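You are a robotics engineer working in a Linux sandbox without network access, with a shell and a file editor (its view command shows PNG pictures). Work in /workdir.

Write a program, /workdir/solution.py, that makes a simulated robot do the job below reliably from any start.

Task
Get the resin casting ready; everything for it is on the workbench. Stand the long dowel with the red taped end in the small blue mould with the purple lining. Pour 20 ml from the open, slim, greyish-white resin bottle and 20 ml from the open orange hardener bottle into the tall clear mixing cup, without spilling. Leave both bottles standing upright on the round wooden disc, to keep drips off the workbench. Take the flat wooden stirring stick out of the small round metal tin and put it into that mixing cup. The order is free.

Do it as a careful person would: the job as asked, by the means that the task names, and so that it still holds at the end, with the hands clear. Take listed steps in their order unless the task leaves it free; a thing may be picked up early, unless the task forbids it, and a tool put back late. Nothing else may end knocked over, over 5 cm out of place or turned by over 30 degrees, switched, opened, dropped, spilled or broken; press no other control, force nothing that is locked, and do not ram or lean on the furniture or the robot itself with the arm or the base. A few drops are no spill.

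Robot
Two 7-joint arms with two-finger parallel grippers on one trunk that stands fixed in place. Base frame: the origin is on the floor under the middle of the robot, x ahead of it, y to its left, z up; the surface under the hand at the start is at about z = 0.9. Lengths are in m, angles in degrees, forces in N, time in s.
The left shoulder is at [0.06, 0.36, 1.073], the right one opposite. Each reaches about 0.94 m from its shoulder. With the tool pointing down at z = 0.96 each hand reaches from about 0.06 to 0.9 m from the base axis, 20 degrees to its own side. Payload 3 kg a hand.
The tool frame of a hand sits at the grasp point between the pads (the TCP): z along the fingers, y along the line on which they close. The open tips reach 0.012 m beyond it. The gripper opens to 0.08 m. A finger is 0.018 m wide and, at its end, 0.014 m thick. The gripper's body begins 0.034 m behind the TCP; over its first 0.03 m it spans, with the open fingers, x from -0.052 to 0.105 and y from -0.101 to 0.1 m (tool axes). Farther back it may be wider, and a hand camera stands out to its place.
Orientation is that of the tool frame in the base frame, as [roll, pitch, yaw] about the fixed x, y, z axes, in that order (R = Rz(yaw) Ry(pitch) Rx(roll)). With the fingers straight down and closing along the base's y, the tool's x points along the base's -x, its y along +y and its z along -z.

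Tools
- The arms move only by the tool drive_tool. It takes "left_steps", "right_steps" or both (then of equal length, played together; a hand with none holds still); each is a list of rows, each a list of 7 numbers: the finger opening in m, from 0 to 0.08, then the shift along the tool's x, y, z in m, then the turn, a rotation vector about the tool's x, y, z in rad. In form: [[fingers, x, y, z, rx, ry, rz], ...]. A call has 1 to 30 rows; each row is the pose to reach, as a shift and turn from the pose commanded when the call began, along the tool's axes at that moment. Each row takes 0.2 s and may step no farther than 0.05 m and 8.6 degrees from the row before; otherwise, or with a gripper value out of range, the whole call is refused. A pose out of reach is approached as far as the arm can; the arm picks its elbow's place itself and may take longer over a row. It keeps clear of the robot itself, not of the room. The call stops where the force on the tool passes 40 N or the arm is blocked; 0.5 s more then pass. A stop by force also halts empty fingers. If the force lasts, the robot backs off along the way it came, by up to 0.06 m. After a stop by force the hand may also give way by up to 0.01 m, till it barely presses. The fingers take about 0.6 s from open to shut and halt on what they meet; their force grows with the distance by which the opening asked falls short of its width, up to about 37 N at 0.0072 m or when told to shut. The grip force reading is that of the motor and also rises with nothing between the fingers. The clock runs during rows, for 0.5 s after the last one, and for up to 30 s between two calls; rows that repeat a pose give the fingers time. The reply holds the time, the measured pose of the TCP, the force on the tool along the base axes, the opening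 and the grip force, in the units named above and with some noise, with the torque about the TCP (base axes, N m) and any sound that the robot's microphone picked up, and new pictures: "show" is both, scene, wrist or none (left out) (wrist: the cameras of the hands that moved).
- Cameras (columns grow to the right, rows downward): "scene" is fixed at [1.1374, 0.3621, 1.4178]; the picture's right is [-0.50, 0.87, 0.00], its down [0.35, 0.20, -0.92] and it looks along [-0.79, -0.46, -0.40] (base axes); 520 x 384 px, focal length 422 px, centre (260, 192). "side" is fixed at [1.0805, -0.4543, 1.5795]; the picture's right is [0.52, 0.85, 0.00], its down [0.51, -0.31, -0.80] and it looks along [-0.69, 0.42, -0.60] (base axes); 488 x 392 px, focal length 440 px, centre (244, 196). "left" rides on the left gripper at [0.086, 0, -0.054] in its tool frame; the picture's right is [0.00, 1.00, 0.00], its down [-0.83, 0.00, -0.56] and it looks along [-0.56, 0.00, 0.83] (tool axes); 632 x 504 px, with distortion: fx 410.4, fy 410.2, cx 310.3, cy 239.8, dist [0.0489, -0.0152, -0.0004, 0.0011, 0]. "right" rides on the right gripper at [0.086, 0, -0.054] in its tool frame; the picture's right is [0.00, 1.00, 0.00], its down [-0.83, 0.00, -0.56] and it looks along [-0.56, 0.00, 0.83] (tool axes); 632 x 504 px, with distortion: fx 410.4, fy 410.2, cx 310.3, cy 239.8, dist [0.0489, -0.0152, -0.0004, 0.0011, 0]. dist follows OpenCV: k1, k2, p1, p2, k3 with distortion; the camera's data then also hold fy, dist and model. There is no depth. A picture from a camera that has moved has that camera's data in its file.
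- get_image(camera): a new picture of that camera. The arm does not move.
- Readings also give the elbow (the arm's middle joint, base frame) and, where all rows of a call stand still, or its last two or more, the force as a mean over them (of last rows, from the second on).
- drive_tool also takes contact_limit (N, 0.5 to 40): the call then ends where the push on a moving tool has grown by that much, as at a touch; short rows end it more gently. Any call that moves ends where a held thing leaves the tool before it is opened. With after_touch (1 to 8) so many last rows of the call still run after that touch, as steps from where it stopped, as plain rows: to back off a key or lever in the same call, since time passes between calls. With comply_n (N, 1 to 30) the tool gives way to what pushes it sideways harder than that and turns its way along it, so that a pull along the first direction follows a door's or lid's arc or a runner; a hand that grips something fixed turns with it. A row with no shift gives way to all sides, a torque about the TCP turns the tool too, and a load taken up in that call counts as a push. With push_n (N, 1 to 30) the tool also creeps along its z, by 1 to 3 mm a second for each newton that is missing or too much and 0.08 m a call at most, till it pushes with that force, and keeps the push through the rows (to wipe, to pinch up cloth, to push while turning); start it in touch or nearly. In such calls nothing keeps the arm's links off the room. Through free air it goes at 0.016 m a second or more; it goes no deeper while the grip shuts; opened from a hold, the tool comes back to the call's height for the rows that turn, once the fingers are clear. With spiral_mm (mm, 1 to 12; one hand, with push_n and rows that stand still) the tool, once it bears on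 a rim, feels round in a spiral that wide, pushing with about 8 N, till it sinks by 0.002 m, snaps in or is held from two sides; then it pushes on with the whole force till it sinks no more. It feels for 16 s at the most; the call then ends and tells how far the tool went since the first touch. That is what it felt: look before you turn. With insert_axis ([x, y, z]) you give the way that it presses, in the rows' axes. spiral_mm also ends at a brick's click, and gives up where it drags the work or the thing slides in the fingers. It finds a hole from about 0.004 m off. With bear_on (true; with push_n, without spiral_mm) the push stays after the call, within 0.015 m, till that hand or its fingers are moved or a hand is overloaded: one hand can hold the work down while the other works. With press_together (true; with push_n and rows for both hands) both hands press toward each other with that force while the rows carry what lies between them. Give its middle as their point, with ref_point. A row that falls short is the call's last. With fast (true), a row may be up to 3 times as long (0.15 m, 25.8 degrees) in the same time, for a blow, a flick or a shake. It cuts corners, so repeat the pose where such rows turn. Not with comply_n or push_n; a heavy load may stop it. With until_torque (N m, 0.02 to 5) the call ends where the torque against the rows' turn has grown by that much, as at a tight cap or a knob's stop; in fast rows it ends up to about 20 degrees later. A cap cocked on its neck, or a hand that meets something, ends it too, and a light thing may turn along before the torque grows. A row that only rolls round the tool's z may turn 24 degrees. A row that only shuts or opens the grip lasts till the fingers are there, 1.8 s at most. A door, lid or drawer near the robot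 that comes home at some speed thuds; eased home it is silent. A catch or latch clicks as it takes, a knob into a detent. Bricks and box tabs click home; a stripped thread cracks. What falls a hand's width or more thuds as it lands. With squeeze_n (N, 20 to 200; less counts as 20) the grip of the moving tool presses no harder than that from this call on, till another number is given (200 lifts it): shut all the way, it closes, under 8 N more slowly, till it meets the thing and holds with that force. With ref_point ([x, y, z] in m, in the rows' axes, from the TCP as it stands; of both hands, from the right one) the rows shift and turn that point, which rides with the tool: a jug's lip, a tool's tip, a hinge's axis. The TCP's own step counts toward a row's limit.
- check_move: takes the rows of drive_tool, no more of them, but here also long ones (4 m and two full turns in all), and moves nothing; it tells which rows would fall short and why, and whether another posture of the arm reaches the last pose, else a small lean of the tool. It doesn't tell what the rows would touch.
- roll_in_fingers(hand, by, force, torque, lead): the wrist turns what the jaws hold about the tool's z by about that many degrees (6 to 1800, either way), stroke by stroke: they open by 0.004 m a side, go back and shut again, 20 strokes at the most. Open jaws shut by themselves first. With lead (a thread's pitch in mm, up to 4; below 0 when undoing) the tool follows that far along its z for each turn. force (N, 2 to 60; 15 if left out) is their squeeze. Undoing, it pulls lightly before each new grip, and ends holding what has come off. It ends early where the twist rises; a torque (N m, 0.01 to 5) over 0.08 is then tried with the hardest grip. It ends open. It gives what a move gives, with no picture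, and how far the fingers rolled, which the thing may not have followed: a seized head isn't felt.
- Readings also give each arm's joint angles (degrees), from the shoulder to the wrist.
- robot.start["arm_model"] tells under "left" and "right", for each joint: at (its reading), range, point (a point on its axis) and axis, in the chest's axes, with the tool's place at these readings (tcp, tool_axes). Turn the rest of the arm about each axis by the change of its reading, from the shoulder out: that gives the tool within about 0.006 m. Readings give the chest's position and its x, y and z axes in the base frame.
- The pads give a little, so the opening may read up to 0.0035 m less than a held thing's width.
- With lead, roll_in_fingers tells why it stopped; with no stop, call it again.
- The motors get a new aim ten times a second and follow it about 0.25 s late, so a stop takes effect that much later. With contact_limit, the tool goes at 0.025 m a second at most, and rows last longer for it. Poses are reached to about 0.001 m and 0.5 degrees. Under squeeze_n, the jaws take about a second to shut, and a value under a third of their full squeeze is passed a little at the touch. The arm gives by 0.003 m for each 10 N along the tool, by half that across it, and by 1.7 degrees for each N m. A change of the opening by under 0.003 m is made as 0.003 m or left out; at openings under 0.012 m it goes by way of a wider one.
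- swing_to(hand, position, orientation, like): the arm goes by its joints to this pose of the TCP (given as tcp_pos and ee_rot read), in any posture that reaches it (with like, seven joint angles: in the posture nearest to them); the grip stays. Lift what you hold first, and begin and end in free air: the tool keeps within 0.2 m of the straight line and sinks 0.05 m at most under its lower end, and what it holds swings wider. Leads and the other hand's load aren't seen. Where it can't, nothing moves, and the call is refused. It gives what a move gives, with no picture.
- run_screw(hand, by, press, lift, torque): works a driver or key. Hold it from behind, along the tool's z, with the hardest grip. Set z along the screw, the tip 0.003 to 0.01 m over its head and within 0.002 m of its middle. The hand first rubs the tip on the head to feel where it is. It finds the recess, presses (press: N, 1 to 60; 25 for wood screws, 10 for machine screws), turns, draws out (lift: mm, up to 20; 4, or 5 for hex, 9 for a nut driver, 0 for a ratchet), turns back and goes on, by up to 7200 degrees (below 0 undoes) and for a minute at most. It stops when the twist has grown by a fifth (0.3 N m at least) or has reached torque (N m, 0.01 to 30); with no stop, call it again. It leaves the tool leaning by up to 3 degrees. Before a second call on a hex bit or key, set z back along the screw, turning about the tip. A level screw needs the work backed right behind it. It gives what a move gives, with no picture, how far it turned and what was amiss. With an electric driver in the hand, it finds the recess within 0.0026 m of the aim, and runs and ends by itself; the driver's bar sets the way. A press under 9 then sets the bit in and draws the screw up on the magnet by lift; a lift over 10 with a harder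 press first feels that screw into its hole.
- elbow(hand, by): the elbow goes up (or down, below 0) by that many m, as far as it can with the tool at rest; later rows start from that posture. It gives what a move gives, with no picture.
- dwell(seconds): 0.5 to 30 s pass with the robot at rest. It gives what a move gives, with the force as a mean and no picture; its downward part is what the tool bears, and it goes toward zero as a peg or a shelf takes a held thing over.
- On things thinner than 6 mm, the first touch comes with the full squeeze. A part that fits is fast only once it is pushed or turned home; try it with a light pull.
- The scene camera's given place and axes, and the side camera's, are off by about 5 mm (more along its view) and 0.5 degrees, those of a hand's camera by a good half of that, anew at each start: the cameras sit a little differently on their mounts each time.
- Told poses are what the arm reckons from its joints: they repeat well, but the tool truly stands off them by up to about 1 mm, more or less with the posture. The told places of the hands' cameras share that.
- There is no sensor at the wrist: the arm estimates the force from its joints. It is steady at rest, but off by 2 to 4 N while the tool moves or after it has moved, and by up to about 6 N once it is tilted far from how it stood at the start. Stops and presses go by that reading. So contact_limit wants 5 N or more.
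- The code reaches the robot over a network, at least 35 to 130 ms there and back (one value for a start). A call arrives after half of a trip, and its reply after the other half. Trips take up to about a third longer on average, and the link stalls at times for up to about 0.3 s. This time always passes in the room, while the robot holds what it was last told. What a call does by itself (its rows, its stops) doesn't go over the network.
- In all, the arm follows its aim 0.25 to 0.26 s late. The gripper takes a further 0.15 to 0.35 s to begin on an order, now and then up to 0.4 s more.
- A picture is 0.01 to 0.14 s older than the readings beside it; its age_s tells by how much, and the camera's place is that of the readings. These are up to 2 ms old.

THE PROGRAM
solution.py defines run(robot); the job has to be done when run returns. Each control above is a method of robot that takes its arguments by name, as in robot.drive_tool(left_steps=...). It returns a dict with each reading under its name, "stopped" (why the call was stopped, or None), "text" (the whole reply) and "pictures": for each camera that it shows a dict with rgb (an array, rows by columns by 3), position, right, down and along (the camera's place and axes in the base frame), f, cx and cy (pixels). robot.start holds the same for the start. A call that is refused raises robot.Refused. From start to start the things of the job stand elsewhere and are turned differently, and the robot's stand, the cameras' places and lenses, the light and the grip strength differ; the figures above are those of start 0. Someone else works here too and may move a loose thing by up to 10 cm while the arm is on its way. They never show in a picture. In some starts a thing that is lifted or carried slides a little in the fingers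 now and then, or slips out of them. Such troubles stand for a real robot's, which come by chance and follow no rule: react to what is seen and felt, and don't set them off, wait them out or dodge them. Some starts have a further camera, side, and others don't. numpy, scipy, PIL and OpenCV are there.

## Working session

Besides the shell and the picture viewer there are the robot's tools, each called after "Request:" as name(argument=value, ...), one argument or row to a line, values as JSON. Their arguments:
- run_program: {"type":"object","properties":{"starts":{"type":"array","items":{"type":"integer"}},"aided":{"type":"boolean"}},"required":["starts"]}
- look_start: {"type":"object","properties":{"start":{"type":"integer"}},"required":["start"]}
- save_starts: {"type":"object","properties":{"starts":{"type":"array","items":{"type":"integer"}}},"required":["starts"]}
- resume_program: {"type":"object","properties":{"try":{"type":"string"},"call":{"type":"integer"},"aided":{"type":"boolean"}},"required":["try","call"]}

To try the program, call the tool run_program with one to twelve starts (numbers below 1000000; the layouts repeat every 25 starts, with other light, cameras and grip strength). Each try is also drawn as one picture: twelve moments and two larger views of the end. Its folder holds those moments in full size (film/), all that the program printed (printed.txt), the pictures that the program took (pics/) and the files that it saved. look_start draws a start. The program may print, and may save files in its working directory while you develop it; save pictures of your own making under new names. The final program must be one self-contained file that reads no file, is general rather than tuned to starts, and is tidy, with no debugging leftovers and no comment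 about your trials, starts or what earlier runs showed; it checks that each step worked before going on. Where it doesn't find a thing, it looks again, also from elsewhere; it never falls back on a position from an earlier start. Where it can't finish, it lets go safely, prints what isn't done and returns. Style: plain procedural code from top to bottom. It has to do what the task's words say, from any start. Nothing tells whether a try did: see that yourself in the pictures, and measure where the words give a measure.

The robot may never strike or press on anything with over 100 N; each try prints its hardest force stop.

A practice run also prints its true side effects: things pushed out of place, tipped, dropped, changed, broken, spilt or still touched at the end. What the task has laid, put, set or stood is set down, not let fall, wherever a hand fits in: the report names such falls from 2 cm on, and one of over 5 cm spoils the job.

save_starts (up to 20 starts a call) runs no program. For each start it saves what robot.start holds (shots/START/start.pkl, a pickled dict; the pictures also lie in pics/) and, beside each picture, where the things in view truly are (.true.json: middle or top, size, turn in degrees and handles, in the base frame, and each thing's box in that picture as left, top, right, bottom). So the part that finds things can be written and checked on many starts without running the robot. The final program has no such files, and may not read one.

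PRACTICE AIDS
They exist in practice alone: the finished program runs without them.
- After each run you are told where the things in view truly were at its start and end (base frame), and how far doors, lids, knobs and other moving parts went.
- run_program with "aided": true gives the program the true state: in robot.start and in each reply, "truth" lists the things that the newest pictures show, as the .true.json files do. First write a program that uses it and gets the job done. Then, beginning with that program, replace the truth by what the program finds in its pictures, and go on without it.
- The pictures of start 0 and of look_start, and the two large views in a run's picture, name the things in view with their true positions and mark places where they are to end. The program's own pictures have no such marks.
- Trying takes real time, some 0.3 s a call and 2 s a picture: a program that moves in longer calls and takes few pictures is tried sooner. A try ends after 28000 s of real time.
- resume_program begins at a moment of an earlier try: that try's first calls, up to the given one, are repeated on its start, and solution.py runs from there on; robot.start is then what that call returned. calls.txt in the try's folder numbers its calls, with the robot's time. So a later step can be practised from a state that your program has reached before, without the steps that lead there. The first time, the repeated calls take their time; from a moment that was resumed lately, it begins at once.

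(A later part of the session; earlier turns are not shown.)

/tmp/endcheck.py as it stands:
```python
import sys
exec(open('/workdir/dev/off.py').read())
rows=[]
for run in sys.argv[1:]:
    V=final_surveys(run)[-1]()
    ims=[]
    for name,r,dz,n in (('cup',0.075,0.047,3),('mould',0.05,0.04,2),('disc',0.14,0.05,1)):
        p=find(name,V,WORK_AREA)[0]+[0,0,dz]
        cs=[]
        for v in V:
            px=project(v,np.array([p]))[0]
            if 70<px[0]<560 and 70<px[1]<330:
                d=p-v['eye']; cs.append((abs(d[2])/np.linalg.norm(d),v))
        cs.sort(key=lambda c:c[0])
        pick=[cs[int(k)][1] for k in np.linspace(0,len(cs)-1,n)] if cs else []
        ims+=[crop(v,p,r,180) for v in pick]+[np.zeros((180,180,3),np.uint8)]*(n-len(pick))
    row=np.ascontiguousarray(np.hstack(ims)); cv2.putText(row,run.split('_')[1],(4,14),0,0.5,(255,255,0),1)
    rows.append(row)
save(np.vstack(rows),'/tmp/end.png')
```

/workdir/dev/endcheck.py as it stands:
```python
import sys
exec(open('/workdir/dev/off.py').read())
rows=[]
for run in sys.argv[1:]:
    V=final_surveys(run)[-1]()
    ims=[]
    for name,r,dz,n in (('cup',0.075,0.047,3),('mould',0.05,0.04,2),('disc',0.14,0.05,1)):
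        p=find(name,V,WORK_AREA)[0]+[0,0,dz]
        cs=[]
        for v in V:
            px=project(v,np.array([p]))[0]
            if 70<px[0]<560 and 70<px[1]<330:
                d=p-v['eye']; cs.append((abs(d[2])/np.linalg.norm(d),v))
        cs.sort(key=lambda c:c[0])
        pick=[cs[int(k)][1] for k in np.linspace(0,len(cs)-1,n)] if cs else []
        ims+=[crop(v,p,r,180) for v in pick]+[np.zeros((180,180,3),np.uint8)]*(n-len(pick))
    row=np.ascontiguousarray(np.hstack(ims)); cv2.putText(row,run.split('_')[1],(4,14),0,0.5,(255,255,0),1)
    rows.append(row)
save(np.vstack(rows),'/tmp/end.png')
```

Request:
run_program(
  starts=[3019,3115,3209,3303,3413,3518,3611,3721],
)

```text
start 3019: the program ran to its end; ended at 797 s after 495 calls; force stops 0; side effects: none; picture: runs/031_start3019/film.png
truly, at the start (base frame, m): taped dowel middle [0.362, 0.282, 0.903], turned -7.0 degrees; silicone mould middle [0.398, 0.103, 0.931], turned 90.0 degrees; resin bottle middle [0.565, -0.057, 0.96], turned -73.0 degrees; mixing cup middle [0.665, -0.129, 0.947], turned -95.0 degrees; round table top middle [0.338, -0.367, 0.909], turned -68.0 degrees; hardener bottle middle [0.701, -0.003, 0.96], turned 59.0 degrees; stirring stick middle [0.571, 0.231, 0.954], turned 85.0 degrees; resin box lid middle [0.424, 0.379, 1.042], turned to 36.5 degrees (shut 0.0, open 170.0); stick tin middle [0.56, 0.22, 0.934], turned 90.0 degrees; putty plug middle [0.771, 0.145, 1.007], turned 90.0 degrees; resin box middle [0.423, 0.379, 0.963], turned 60.0 degrees; measuring cup middle [0.569, 0.132, 0.916], turned -120.0 degrees; vase middle [0.771, 0.145, 0.96], turned 90.0 degrees; measuring cup middle [0.575, 0.064, 0.916], turned 110.0 degrees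; bottle cap middle [0.7, -0.3, 0.908], turned 90.0 degrees; putty scrap middle [0.636, -0.194, 0.901], turned 62.0 degrees
truly, at the end (base frame, m): taped dowel middle [0.343, 0.134, 1.011], turned -30.0 degrees; silicone mould middle [0.401, 0.103, 0.931], turned 91.0 degrees; resin bottle middle [0.29, -0.368, 0.978], turned 137.0 degrees; mixing cup middle [0.671, -0.124, 0.947], turned -97.0 degrees; round table top middle [0.338, -0.367, 0.909], turned -69.0 degrees; hardener bottle middle [0.362, -0.41, 0.978], turned -106.0 degrees; stirring stick middle [0.655, -0.121, 0.959], turned 169.0 degrees; resin box lid middle [0.424, 0.379, 1.042], turned to 36.5 degrees (shut 0.0, open 170.0); sheathing tape middle [0.43, -0.6, 0.93], turned 90.0 degrees; resin box middle [0.423, 0.379, 0.963], turned 60.0 degrees; tape scrap middle [0.355, 0.621, 0.911], turned 26.0 degrees; paint stand middle [0.409, 0.636, 0.925], turned 24.0 degrees; paint stand middle [0.259, 0.688, 0.925], turned 82.0 degrees
truly, parts that move: resin box lid turns from 0 (shut) to 170 (open) degrees: 36.5 at the start, 36.5 to 36.5 on the way, 36.5 at the end
Poured 19.1 ml of resin.
Poured 19.4 ml of hardener.

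start 3115: the program ran to its end; ended at 991 s after 588 calls; force stops 0; side effects: none; picture: runs/031_start3115/film.png
truly, at the start (base frame, m): taped dowel middle [0.563, 0.434, 0.903], turned 75.0 degrees; silicone mould middle [0.448, 0.153, 0.931], turned 90.0 degrees; resin bottle middle [0.669, -0.217, 0.96], turned 138.0 degrees; mixing cup middle [0.759, -0.011, 0.947], turned -84.0 degrees; round table top middle [0.371, -0.299, 0.909], turned 172.0 degrees; hardener bottle middle [0.741, -0.154, 0.96], turned 151.0 degrees; stirring stick middle [0.621, 0.281, 0.954], turned 85.0 degrees; resin box lid middle [0.474, 0.429, 1.042], turned to 36.5 degrees (shut 0.0, open 170.0); crumpled cling film middle [0.448, 0.148, 0.918]; plywood offcut middle [0.465, 0.191, 0.906], turned 94.0 degrees; stick tin middle [0.61, 0.27, 0.934], turned 90.0 degrees; measuring cup middle [0.619, 0.182, 0.916], turned -120.0 degrees; measuring cup middle [0.625, 0.114, 0.916], turned 110.0 degrees; wood splint middle [0.393, 0.084, 0.902], turned 94.0 degrees; paper towel middle [0.356, 0.096, 0.896], its own corners [[0.435, -0.067, 0.9], [0.512, 0.186, 0.9], [0.273, 0.259, 0.899], [0.243, 0.008, 0.828]], 95% lying open; resin box middle [0.473, 0.429, 0.963], turned 60.0 degrees
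truly, at the end (base frame, m): taped dowel middle [0.48, 0.211, 1.011], turned -120.0 degrees; silicone mould middle [0.447, 0.153, 0.931], turned 90.0 degrees; resin bottle middle [0.326, -0.287, 0.978], turned -92.0 degrees; mixing cup middle [0.759, -0.011, 0.947], turned -84.0 degrees; round table top middle [0.371, -0.299, 0.909], turned 172.0 degrees; hardener bottle middle [0.417, -0.311, 0.978], turned -67.0 degrees; stirring stick middle [0.746, -0.009, 0.958], turned 178.0 degrees; resin box lid middle [0.474, 0.429, 1.042], turned to 36.5 degrees (shut 0.0, open 170.0); resin box middle [0.473, 0.429, 0.963], turned 60.0 degrees; sheathing tape middle [0.48, -0.55, 0.93], turned 90.0 degrees; tape scrap middle [0.405, 0.671, 0.911], turned 26.0 degrees; tape measure middle [0.38, -0.73, 0.933], turned 110.0 degrees; paint stand middle [0.459, 0.686, 0.925], turned 24.0 degrees
truly, parts that move: resin box lid turns from 0 (shut) to 170 (open) degrees: 36.5 at the start, 36.5 to 36.5 on the way, 36.5 at the end
Poured 19.4 ml of resin.
Poured 19.6 ml of hardener.

start 3209: the program ran to its end; ended at 921 s after 567 calls; force stops 0; side effects: none; picture: runs/031_start3209/film.png
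truly, at the start (base frame, m): taped dowel middle [0.399, 0.25, 0.903], turned -176.0 degrees; silicone mould middle [0.398, 0.053, 0.931], turned 90.0 degrees; resin bottle middle [0.51, -0.32, 0.96], turned 179.0 degrees; mixing cup middle [0.74, -0.106, 0.947], turned 99.0 degrees; round table top middle [0.33, -0.378, 0.909], turned 2.0 degrees; hardener bottle middle [0.498, -0.07, 0.96], turned -125.0 degrees; stirring stick middle [0.571, 0.181, 0.954], turned 85.0 degrees; resin box lid middle [0.424, 0.329, 1.042], turned to 36.5 degrees (shut 0.0, open 170.0); stick tin middle [0.56, 0.17, 0.934], turned 90.0 degrees; crumpled cling film middle [0.398, 0.048, 0.918]; plywood offcut middle [0.415, 0.091, 0.906], turned 94.0 degrees; measuring cup middle [0.569, 0.082, 0.916], turned -120.0 degrees; measuring cup middle [0.575, 0.014, 0.916], turned 110.0 degrees; resin box middle [0.423, 0.329, 0.963], turned 60.0 degrees; putty plug middle [0.771, 0.095, 1.007], turned 90.0 degrees; bottle cap middle [0.7, -0.35, 0.908], turned 90.0 degrees
truly, at the end (base frame, m): taped dowel middle [0.38, 0.117, 1.011], turned -75.0 degrees; silicone mould middle [0.398, 0.052, 0.931], turned 90.0 degrees; resin bottle middle [0.284, -0.365, 0.978], turned -91.0 degrees; mixing cup middle [0.74, -0.106, 0.947], turned 99.0 degrees; round table top middle [0.33, -0.378, 0.909], turned 2.0 degrees; hardener bottle middle [0.376, -0.392, 0.978], turned -92.0 degrees; stirring stick middle [0.751, -0.115, 0.958], turned -38.0 degrees; resin box lid middle [0.424, 0.329, 1.042], turned to 36.5 degrees (shut 0.0, open 170.0); sheathing tape middle [0.43, -0.65, 0.93], turned 90.0 degrees; paint stand middle [0.409, 0.586, 0.925], turned 24.0 degrees; tape scrap middle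 [0.355, 0.571, 0.911], turned 26.0 degrees; paint stand middle [0.378, 0.67, 0.924], turned 102.0 degrees; paint stand middle [0.259, 0.638, 0.925], turned 82.0 degrees; resin box middle [0.423, 0.329, 0.963], turned 60.0 degrees
truly, parts that move: resin box lid turns from 0 (shut) to 170 (open) degrees: 36.5 at the start, 36.5 to 36.5 on the way, 36.5 at the end
Poured 20.4 ml of resin.
Poured 19.4 ml of hardener.

start 3303: the program ran to its end; ended at 844 s after 522 calls; force stops 0; side effects: none; picture: runs/031_start3303/film.png
truly, at the start (base frame, m): taped dowel middle [0.507, 0.319, 0.903], turned -91.0 degrees; silicone mould middle [0.397, 0.054, 0.931], turned 90.0 degrees; resin bottle middle [0.489, -0.223, 0.96], turned -160.0 degrees; mixing cup middle [0.717, -0.12, 0.947], turned 100.0 degrees; round table top middle [0.373, -0.419, 0.909], turned 42.0 degrees; hardener bottle middle [0.603, -0.372, 0.96], turned 99.0 degrees; stirring stick middle [0.571, 0.181, 0.954], turned 85.0 degrees; resin box lid middle [0.424, 0.329, 1.042], turned to 36.5 degrees (shut 0.0, open 170.0); stick tin middle [0.56, 0.17, 0.934], turned 90.0 degrees; resin box middle [0.423, 0.33, 0.963], turned 60.0 degrees; crumpled cling film middle [0.398, 0.049, 0.918]; plywood offcut middle [0.414, 0.091, 0.906], turned 94.0 degrees; measuring cup middle [0.568, 0.082, 0.916], turned -120.0 degrees; putty scrap middle [0.636, -0.244, 0.901], turned 62.0 degrees; measuring cup middle [0.574, 0.014, 0.916], turned 110.0 degrees; putty plug middle [0.77, 0.095, 1.007], turned 90.0 degrees
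truly, at the end (base frame, m): taped dowel middle [0.462, 0.054, 1.011], turned 180.0 degrees; silicone mould middle [0.395, 0.054, 0.931], turned 90.0 degrees; resin bottle middle [0.332, -0.395, 0.978], turned -101.0 degrees; mixing cup middle [0.717, -0.12, 0.947], turned 100.0 degrees; round table top middle [0.373, -0.419, 0.909], turned 42.0 degrees; hardener bottle middle [0.418, -0.405, 0.978], turned -81.0 degrees; stirring stick middle [0.704, -0.113, 0.958], turned 152.0 degrees; resin box lid middle [0.424, 0.329, 1.042], turned to 36.5 degrees (shut 0.0, open 170.0); sheathing tape middle [0.43, -0.65, 0.93], turned 90.0 degrees; paint stand middle [0.409, 0.586, 0.925], turned 24.0 degrees; tape scrap middle [0.355, 0.571, 0.911], turned 26.0 degrees; paint stand middle [0.377, 0.67, 0.924], turned 102.0 degrees; paint stand middle [0.259, 0.638, 0.925], turned 82.0 degrees; resin box middle [0.423, 0.33, 0.963], turned 60.0 degrees
truly, parts that move: resin box lid turns from 0 (shut) to 170 (open) degrees: 36.5 at the start, 36.5 to 36.5 on the way, 36.5 at the end
Poured 19.4 ml of resin.
Poured 20.9 ml of hardener.

start 3413: the program ran to its end; ended at 1246 s after 721 calls; force stops 0; side effects: none; picture: runs/031_start3413/film.png
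truly, at the start (base frame, m): taped dowel middle [0.327, 0.476, 0.903], turned -4.0 degrees; silicone mould middle [0.398, 0.103, 0.931], turned 90.0 degrees; resin bottle middle [0.465, -0.177, 0.96], turned -128.0 degrees; mixing cup middle [0.737, -0.038, 0.947], turned -70.0 degrees; round table top middle [0.386, -0.384, 0.909], turned -122.0 degrees; hardener bottle middle [0.62, -0.269, 0.96], turned -35.0 degrees; stirring stick middle [0.571, 0.231, 0.954], turned 85.0 degrees; putty plug middle [0.771, 0.145, 1.007], turned 90.0 degrees; vase middle [0.771, 0.145, 0.96], turned 90.0 degrees; stick tin middle [0.56, 0.22, 0.934], turned 90.0 degrees; measuring cup middle [0.569, 0.132, 0.916], turned -120.0 degrees; measuring cup middle [0.575, 0.064, 0.916], turned 110.0 degrees; resin box lid middle [0.424, 0.379, 1.042], turned to 36.5 degrees (shut 0.0, open 170.0); putty scrap middle [0.636, -0.194, 0.901], turned 62.0 degrees; plywood offcut middle [0.415, 0.141, 0.906], turned 94.0 degrees; resin box middle [0.423, 0.379, 0.963], turned 60.0 degrees
truly, at the end (base frame, m): taped dowel middle [0.415, 0.165, 1.011], turned -105.0 degrees; silicone mould middle [0.397, 0.102, 0.931], turned 91.0 degrees; resin bottle middle [0.339, -0.371, 0.978], turned -91.0 degrees; mixing cup middle [0.737, -0.038, 0.947], turned -70.0 degrees; round table top middle [0.386, -0.384, 0.909], turned -122.0 degrees; hardener bottle middle [0.436, -0.384, 0.978], turned 32.0 degrees; stirring stick middle [0.729, -0.031, 0.957], turned 134.0 degrees; resin box lid middle [0.424, 0.379, 1.042], turned to 36.5 degrees (shut 0.0, open 170.0); sheathing tape middle [0.43, -0.6, 0.93], turned 90.0 degrees; resin box middle [0.423, 0.379, 0.963], turned 60.0 degrees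; tape scrap middle [0.355, 0.621, 0.911], turned 26.0 degrees; paint stand middle [0.409, 0.636, 0.925], turned 24.0 degrees; paint stand middle [0.259, 0.688, 0.925], turned 82.0 degrees
truly, parts that move: resin box lid turns from 0 (shut) to 170 (open) degrees: 36.5 at the start, 36.5 to 36.5 on the way, 36.5 at the end
Setback in pouring 20 ml of hardener and standing its bottle on the disc: there is no clear way to pour the hardener
Poured 19.1 ml of resin.
Poured 19.1 ml of hardener.

start 3518: the program ran to its end; ended at 925 s after 575 calls; force stops 0; side effects: none; picture: runs/031_start3518/film.png
truly, at the start (base frame, m): taped dowel middle [0.412, 0.332, 0.903], turned -7.0 degrees; silicone mould middle [0.447, 0.154, 0.931], turned 90.0 degrees; resin bottle middle [0.436, -0.118, 0.96], turned 64.0 degrees; mixing cup middle [0.751, 0.034, 0.947], turned 75.0 degrees; round table top middle [0.442, -0.348, 0.909], turned -7.0 degrees; hardener bottle middle [0.661, 0.024, 0.96], turned -154.0 degrees; stirring stick middle [0.621, 0.281, 0.954], turned 85.0 degrees; resin box lid middle [0.474, 0.429, 1.042], turned to 36.5 degrees (shut 0.0, open 170.0); resin box middle [0.473, 0.43, 0.963], turned 60.0 degrees; stick tin middle [0.61, 0.27, 0.934], turned 90.0 degrees; measuring cup middle [0.618, 0.182, 0.916], turned -120.0 degrees; putty scrap middle [0.686, -0.144, 0.901], turned 62.0 degrees; putty plug middle [0.82, 0.195, 1.007], turned 90.0 degrees; plywood offcut middle [0.464, 0.191, 0.906], turned 94.0 degrees; crumpled cling film middle [0.448, 0.149, 0.918]; bottle cap middle [0.75, -0.25, 0.908], turned 90.0 degrees
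truly, at the end (base frame, m): taped dowel middle [0.395, 0.185, 1.011], turned -30.0 degrees; silicone mould middle [0.452, 0.153, 0.931], turned 92.0 degrees; resin bottle middle [0.418, -0.307, 0.978], turned 43.0 degrees; mixing cup middle [0.751, 0.034, 0.947], turned 75.0 degrees; round table top middle [0.442, -0.348, 0.909], turned -7.0 degrees; hardener bottle middle [0.489, -0.36, 0.978], turned -74.0 degrees; stirring stick middle [0.737, 0.035, 0.958], turned 178.0 degrees; resin box lid middle [0.474, 0.429, 1.042], turned to 36.5 degrees (shut 0.0, open 170.0); resin box middle [0.473, 0.43, 0.963], turned 60.0 degrees; sheathing tape middle [0.48, -0.55, 0.93], turned 90.0 degrees; tape measure middle [0.381, -0.73, 0.933], turned 110.0 degrees; tape scrap middle [0.405, 0.671, 0.911], turned 26.0 degrees; paint stand middle [0.459, 0.686, 0.925], turned 24.0 degrees
truly, parts that move: resin box lid turns from 0 (shut) to 170 (open) degrees: 36.5 at the start, 36.5 to 36.5 on the way, 36.5 at the end
Setback in pouring 20 ml of hardener and standing its bottle on the disc: the right arm stopped: stopped in row 4 (right hand): the held thing left the tool; the commanded pose is now the measured one
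Poured 19.1 ml of resin.
Poured 20.9 ml of hardener.

start 3611: the program ran to its end; ended at 811 s after 500 calls; force stops 0; side effects: none; picture: runs/031_start3611/film.png
truly, at the start (base frame, m): taped dowel middle [0.329, 0.229, 0.903], turned -176.0 degrees; silicone mould middle [0.397, 0.054, 0.931], turned 90.0 degrees; resin bottle middle [0.5, -0.22, 0.96], turned 121.0 degrees; mixing cup middle [0.654, -0.186, 0.947], turned 21.0 degrees; round table top middle [0.41, -0.447, 0.909], turned 79.0 degrees; hardener bottle middle [0.672, -0.039, 0.96], turned -174.0 degrees; stirring stick middle [0.571, 0.181, 0.954], turned 85.0 degrees; resin box lid middle [0.424, 0.329, 1.042], turned to 36.5 degrees (shut 0.0, open 170.0); stick tin middle [0.56, 0.17, 0.934], turned 90.0 degrees; resin box middle [0.423, 0.33, 0.963], turned 60.0 degrees; putty scrap middle [0.636, -0.244, 0.901], turned 62.0 degrees; crumpled cling film middle [0.398, 0.049, 0.918]; plywood offcut middle [0.414, 0.091, 0.906], turned 94.0 degrees; measuring cup middle [0.568, 0.082, 0.916], turned -120.0 degrees; bottle cap middle [0.7, -0.35, 0.908], turned 90.0 degrees; measuring cup middle [0.574, 0.014, 0.916], turned 110.0 degrees
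truly, at the end (base frame, m): taped dowel middle [0.444, 0.007, 1.011], turned 135.0 degrees; silicone mould middle [0.397, 0.055, 0.931], turned 90.0 degrees; resin bottle middle [0.369, -0.424, 0.978], turned 124.0 degrees; mixing cup middle [0.654, -0.186, 0.947], turned 21.0 degrees; round table top middle [0.41, -0.447, 0.909], turned 79.0 degrees; hardener bottle middle [0.433, -0.406, 0.978], turned -69.0 degrees; stirring stick middle [0.65, -0.181, 0.955], turned 123.0 degrees; resin box lid middle [0.424, 0.329, 1.042], turned to 36.5 degrees (shut 0.0, open 170.0); sheathing tape middle [0.43, -0.65, 0.93], turned 90.0 degrees; paint stand middle [0.409, 0.586, 0.925], turned 24.0 degrees; tape scrap middle [0.355, 0.571, 0.911], turned 26.0 degrees; paint stand middle [0.377, 0.67, 0.924], turned 102.0 degrees; paint stand middle [0.259, 0.638, 0.925], turned 82.0 degrees; resin box middle [0.423, 0.33, 0.963], turned 60.0 degrees
truly, parts that move: resin box lid turns from 0 (shut) to 170 (open) degrees: 36.5 at the start, 36.5 to 36.5 on the way, 36.5 at the end
Poured 19.6 ml of resin.
Poured 20.9 ml of hardener.

start 3721: the program ran to its end; ended at 956 s after 565 calls; force stops 0; side effects: none; picture: runs/031_start3721/film.png
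truly, at the start (base frame, m): taped dowel middle [0.362, 0.232, 0.903], turned -7.0 degrees; silicone mould middle [0.398, 0.053, 0.931], turned 90.0 degrees; resin bottle middle [0.385, -0.213, 0.96], turned 9.0 degrees; mixing cup middle [0.605, -0.117, 0.947], turned 121.0 degrees; round table top middle [0.356, -0.425, 0.909], turned -2.0 degrees; hardener bottle middle [0.71, -0.16, 0.96], turned 51.0 degrees; stirring stick middle [0.571, 0.181, 0.954], turned 85.0 degrees; resin box lid middle [0.424, 0.329, 1.042], turned to 36.5 degrees (shut 0.0, open 170.0); putty scrap middle [0.636, -0.244, 0.901], turned 62.0 degrees; bottle cap middle [0.7, -0.35, 0.908], turned 90.0 degrees; stick tin middle [0.56, 0.17, 0.934], turned 90.0 degrees; crumpled cling film middle [0.398, 0.048, 0.918]; bottle cap middle [0.7, -0.42, 0.908], turned 90.0 degrees; plywood offcut middle [0.415, 0.091, 0.906], turned 94.0 degrees; measuring cup middle [0.569, 0.082, 0.916], turned -120.0 degrees; resin box middle [0.423, 0.329, 0.963], turned 60.0 degrees
truly, at the end (base frame, m): taped dowel middle [0.334, 0.07, 1.011], turned -15.0 degrees; silicone mould middle [0.399, 0.053, 0.931], turned 90.0 degrees; resin bottle middle [0.31, -0.412, 0.978], turned 62.0 degrees; mixing cup middle [0.605, -0.117, 0.947], turned 121.0 degrees; round table top middle [0.356, -0.425, 0.909], turned -2.0 degrees; hardener bottle middle [0.404, -0.424, 0.978], turned 83.0 degrees; stirring stick middle [0.609, -0.117, 0.961], turned 137.0 degrees; resin box lid middle [0.424, 0.329, 1.042], turned to 36.5 degrees (shut 0.0, open 170.0); sheathing tape middle [0.43, -0.65, 0.93], turned 90.0 degrees; paint stand middle [0.409, 0.586, 0.925], turned 24.0 degrees; tape scrap middle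 [0.355, 0.571, 0.911], turned 26.0 degrees; paint stand middle [0.378, 0.67, 0.924], turned 102.0 degrees; paint stand middle [0.259, 0.638, 0.925], turned 82.0 degrees; resin box middle [0.423, 0.329, 0.963], turned 60.0 degrees
truly, parts that move: resin box lid turns from 0 (shut) to 170 (open) degrees: 36.5 at the start, 36.5 to 36.5 on the way, 36.5 at the end
Poured 19.1 ml of resin.
Poured 19.1 ml of hardener.
```

```bash
cd /workdir; cmp solution.py dev/final_v7.py && echo same; python3 dev/endcheck.py $(cd runs; ls -d 031_*); ls -la /tmp/end.png
```

```text
same
-rw-r--r-- 1 agent agent 2393983 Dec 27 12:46 /tmp/end.png
```

```bash
cd /workdir; python3 dev/dips2.py 031_start3413; cat runs/031_start3413/printed.txt | head -80
```

```text
031_start3413 res 094(50.6) 100:50.8 SLID(0.9mm 0.2°) 105:51.0 SLID(0.6mm 0.0°) 110:50.8 [84.9°] 121:48.4 [87.7°] 132:37.8 SLID(0.4mm 0.2°) 136:37.8 [87.7°] 147:37.6 [88.5°] 157:36.0 [88.4°] 168:35.8 172:35.8
031_start3413 har 270(59.6) 275:59.2 [84.2° SLID(2.6mm 0.5°)] 285:45.2 SLID(2.8mm 0.7°) 289:45.0 [85.6° SLID(6.0mm 3.6°)] 297:46.4 SLID(6.0mm 3.8°) 301:44.8 305:44.8 310:45.2 [84.0°] 319:45.0 [85.1° SLID(5.3mm 3.2°)] 327:46.0 SLID(5.4mm 3.4°) 331:44.6 [84.2°] 341:46.2 SLID(7.5mm 4.6°) 345:44.4 [83.3°] 355:44.4 [83.5°] 364:45.4 SLID(3.7mm 2.4°) 368:44.6 [82.3°] 378:44.6 [82.6° SLID(4.3mm 2.4°)] 385:44.8 SLID(4.4mm 2.4°) 390:44.4 397:44.4 405:44.2 412:44.4 420:44.4 427:45.2 SLID(6.0mm 3.6°) 432:44.4
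031_start3413 har 517(44.4) 523:44.2 527:44.2 531:44.6
Setback in pouring 20 ml of hardener and standing its bottle on the disc: there is no clear way to pour the hardener
Poured 19.1 ml of resin.
Poured 19.1 ml of hardener.
```

View /tmp/end.png

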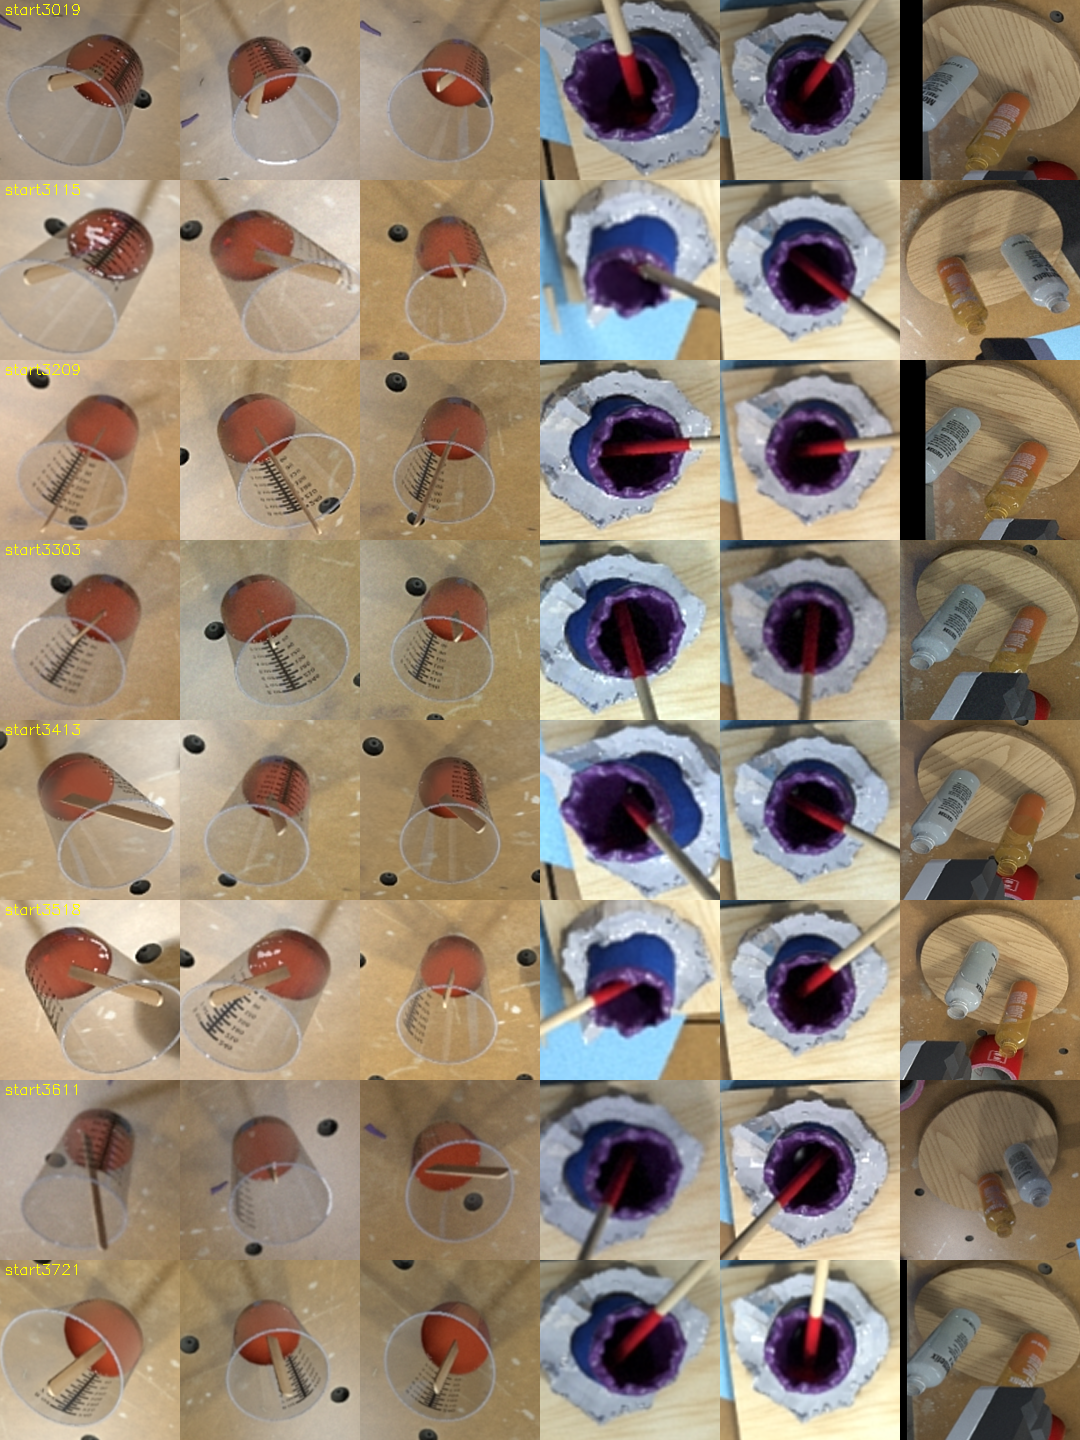

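```bash
cd /workdir; ls runs/031_start3413 | head; sed -n 255,440p runs/031_start3413/calls.txt | cut -c1-170; ls src
```

```text
calls.txt
film
film.png
pics
printed.txt
solution.py
255 444.2 s drive_tool
256 445.9 s dwell
257 447.0 s dwell
258 447.1 s get_image
259 449.4 s drive_tool
260 452.7 s drive_tool
261 453.8 s dwell
262 454.0 s get_image
263 456.5 s drive_tool
264 458.9 s drive_tool
265 460.1 s dwell
266 460.2 s get_image
267 462.5 s drive_tool
268 465.3 s drive_tool
269 466.4 s dwell
270 466.6 s get_image
271 471.2 s drive_tool
272 472.4 s dwell
273 472.5 s get_image
274 474.7 s drive_tool
275 479.3 s dwell
276 482.6 s drive_tool
277 484.2 s dwell
278 485.3 s dwell
279 485.5 s get_image
280 489.9 s drive_tool
281 491.0 s dwell
282 491.1 s get_image
283 495.2 s drive_tool
284 496.9 s dwell
285 498.0 s dwell
286 498.1 s get_image
287 500.2 s drive_tool
288 503.1 s drive_tool
289 504.3 s dwell
290 504.4 s get_image
291 508.8 s drive_tool
292 509.9 s dwell
293 510.1 s get_image
294 512.2 s drive_tool
295 516.9 s dwell
296 520.1 s drive_tool
297 521.8 s dwell
298 522.9 s dwell
299 523.0 s get_image
300 525.5 s drive_tool
301 528.4 s drive_tool
302 529.6 s dwell
303 529.7 s get_image
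304 534.5 s drive_tool
305 535.6 s dwell
306 535.8 s get_image
307 538.1 s drive_tool
308 542.7 s dwell
309 546.0 s drive_tool
310 547.6 s dwell
311 548.8 s dwell
312 548.9 s get_image
313 553.4 s drive_tool
314 554.5 s dwell
315 554.7 s get_image
316 556.9 s drive_tool
317 561.5 s dwell
318 564.8 s drive_tool
319 566.4 s dwell
320 567.6 s dwell
321 567.7 s get_image
322 570.0 s drive_tool
323 572.2 s drive_tool
324 573.3 s dwell
325 573.5 s get_image
326 578.2 s drive_tool
327 579.3 s dwell
328 579.4 s get_image
329 581.7 s drive_tool
330 586.3 s dwell
331 589.6 s drive_tool
332 591.2 s dwell
333 592.4 s dwell
334 592.5 s get_image
335 597.0 s drive_tool
336 598.2 s dwell
337 598.3 s get_image
338 602.5 s drive_tool
339 604.2 s dwell
340 605.3 s dwell
341 605.4 s get_image
342 607.7 s drive_tool
343 609.9 s drive_tool
344 611.0 s dwell
345 611.1 s get_image
346 615.5 s drive_tool
347 616.9 s drive_tool
348 621.6 s dwell
349 624.8 s drive_tool
350 626.5 s dwell
351 627.6 s dwell
352 627.7 s get_image
353 632.1 s drive_tool
354 633.6 s drive_tool
355 638.2 s dwell
356 641.5 s drive_tool
357 643.1 s dwell
358 644.3 s dwell
359 644.4 s get_image
360 649.0 s drive_tool
361 650.5 s drive_tool
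362 655.1 s dwell
363 658.4 s drive_tool
364 660.0 s dwell
365 661.1 s dwell
366 661.3 s get_image
367 665.6 s drive_tool
368 667.0 s drive_tool
369 671.7 s dwell
370 674.9 s drive_tool
371 676.6 s dwell
372 677.7 s dwell
373 677.8 s get_image
374 682.4 s drive_tool
375 683.9 s drive_tool
376 688.5 s dwell
377 691.9 s drive_tool
378 693.6 s dwell
379 694.7 s dwell
380 694.9 s get_image
381 697.2 s drive_tool
382 698.6 s drive_tool
383 704.8 s drive_tool
384 706.0 s dwell
385 706.2 s get_image
386 712.7 s drive_tool
387 714.1 s drive_tool
388 715.8 s drive_tool
389 717.6 s drive_tool
390 719.5 s drive_tool
391 720.7 s drive_tool
392 722.0 s drive_tool
393 723.6 s drive_tool
394 727.1 s swing_to
395 730.1 s drive_tool
396 731.3 s dwell
397 731.4 s get_image
398 734.5 s drive_tool
399 735.6 s dwell
400 735.8 s get_image
401 737.6 s drive_tool
402 738.8 s dwell
403 738.9 s get_image
404 740.8 s drive_tool
405 741.9 s dwell
406 742.1 s get_image
407 744.9 s drive_tool
408 746.1 s dwell
409 746.2 s get_image
410 748.9 s drive_tool
411 750.0 s dwell
412 750.2 s get_image
413 752.2 s drive_tool
414 753.3 s dwell
415 753.5 s get_image
416 755.5 s drive_tool
417 756.6 s dwell
418 756.8 s get_image
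419 760.0 s drive_tool
420 761.2 s dwell
421 761.4 s get_image
422 763.4 s drive_tool
423 764.6 s dwell
424 764.7 s get_image
425 767.2 s swing_to
426 770.3 s drive_tool
427 771.5 s dwell
428 771.6 s get_image
429 774.7 s drive_tool
430 775.8 s dwell
431 776.0 s get_image
432 777.8 s drive_tool
433 779.0 s dwell
434 779.1 s get_image
435 781.0 s drive_tool
436 782.1 s dwell
437 782.3 s get_image
438 785.1 s drive_tool
439 786.3 s dwell
440 786.4 s get_image
p1_base.py
p2_camera.py
p3_find.py
p4_plan.py
p5_move.py
p6_pour.py
p7_rods.py
p8_job.py
```

```bash
cd /workdir; cat dev/dips2.py; wc -l src/*
```

```text
__name__='x'
exec(open('/workdir/dev/dips.py').read())
for run in sys.argv[1:]:
    run='/workdir/runs/'+run
    V,M,B=first_survey(run,'right')
    fs=sorted(glob.glob(run+'/pics/*_right.png'),key=lambda f:int(os.path.basename(f).split('_')[0]))
    seqs=[[]]
    for f in fs:
        if '/000_' in f: continue
        if json.load(open(f.replace('.png','.json')))['position'][2]>1.29:
            if seqs[-1]: seqs.append([])
        else: seqs[-1].append(f)
    for seq in seqs:
        if len(seq)<3: continue
        v=make_view(loadpic(seq[2]),0.042,M); tint(v,B)
        name='hardener' if v['red'][100:200,290:330].mean()>0.1 else 'resin'
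        back=np.linalg.inv(tool_of(v)@np.linalg.inv(BOTTLE_GRIP)); v['eye'],v['axes']=carried(back,v['eye']),back[:3,:3]@v['axes']
        hold=SimpleNamespace(name=name,grip=BOTTLE_GRIP,view=v); hold.level=LEVELS[np.argmax(level_evidence(name,v))]
        line=['%s(%.1f)'%(os.path.basename(seq[2])[:3],1000*hold.level)]
        for f in seq[3:]:
            v=make_view(loadpic(f),0.042,M); tint(v,B)
            close={**v,'eye':hold.view['eye'],'axes':hold.view['axes']}; moved=slide_between(hold.view,close,hold.level)
            bp=tool_of(v)@np.linalg.inv(hold.grip); tilt=np.degrees(np.arccos(min(1,bp[2,2])))
            s='' if moved is None else ' SLID(%.1fmm %.1f°)'%(1000*gap(moved,np.eye(4))[0],gap(moved,np.eye(4))[1])
            if tilt>30: line.append('[%.1f°%s]'%(tilt+4,s)); continue
            if moved is not None:
                back=np.linalg.inv(moved); hold.grip,close['eye'],close['axes']=back@hold.grip,carried(back,close['eye']),back[:3,:3]@close['axes']
            hold.view=close; e=level_evidence(name,close); hold.level=LEVELS[np.argmax(e)]
            line.append('%s:%.1f%s'%(os.path.basename(f)[:3],1000*hold.level,s))
        print(os.path.basename(run),name[:3],' '.join(line),flush=True)
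  136 src/p1_base.py
  151 src/p2_camera.py
  300 src/p3_find.py
  138 src/p4_plan.py
  254 src/p5_move.py
  389 src/p6_pour.py
  325 src/p7_rods.py
   60 src/p8_job.py
 1753 total
```

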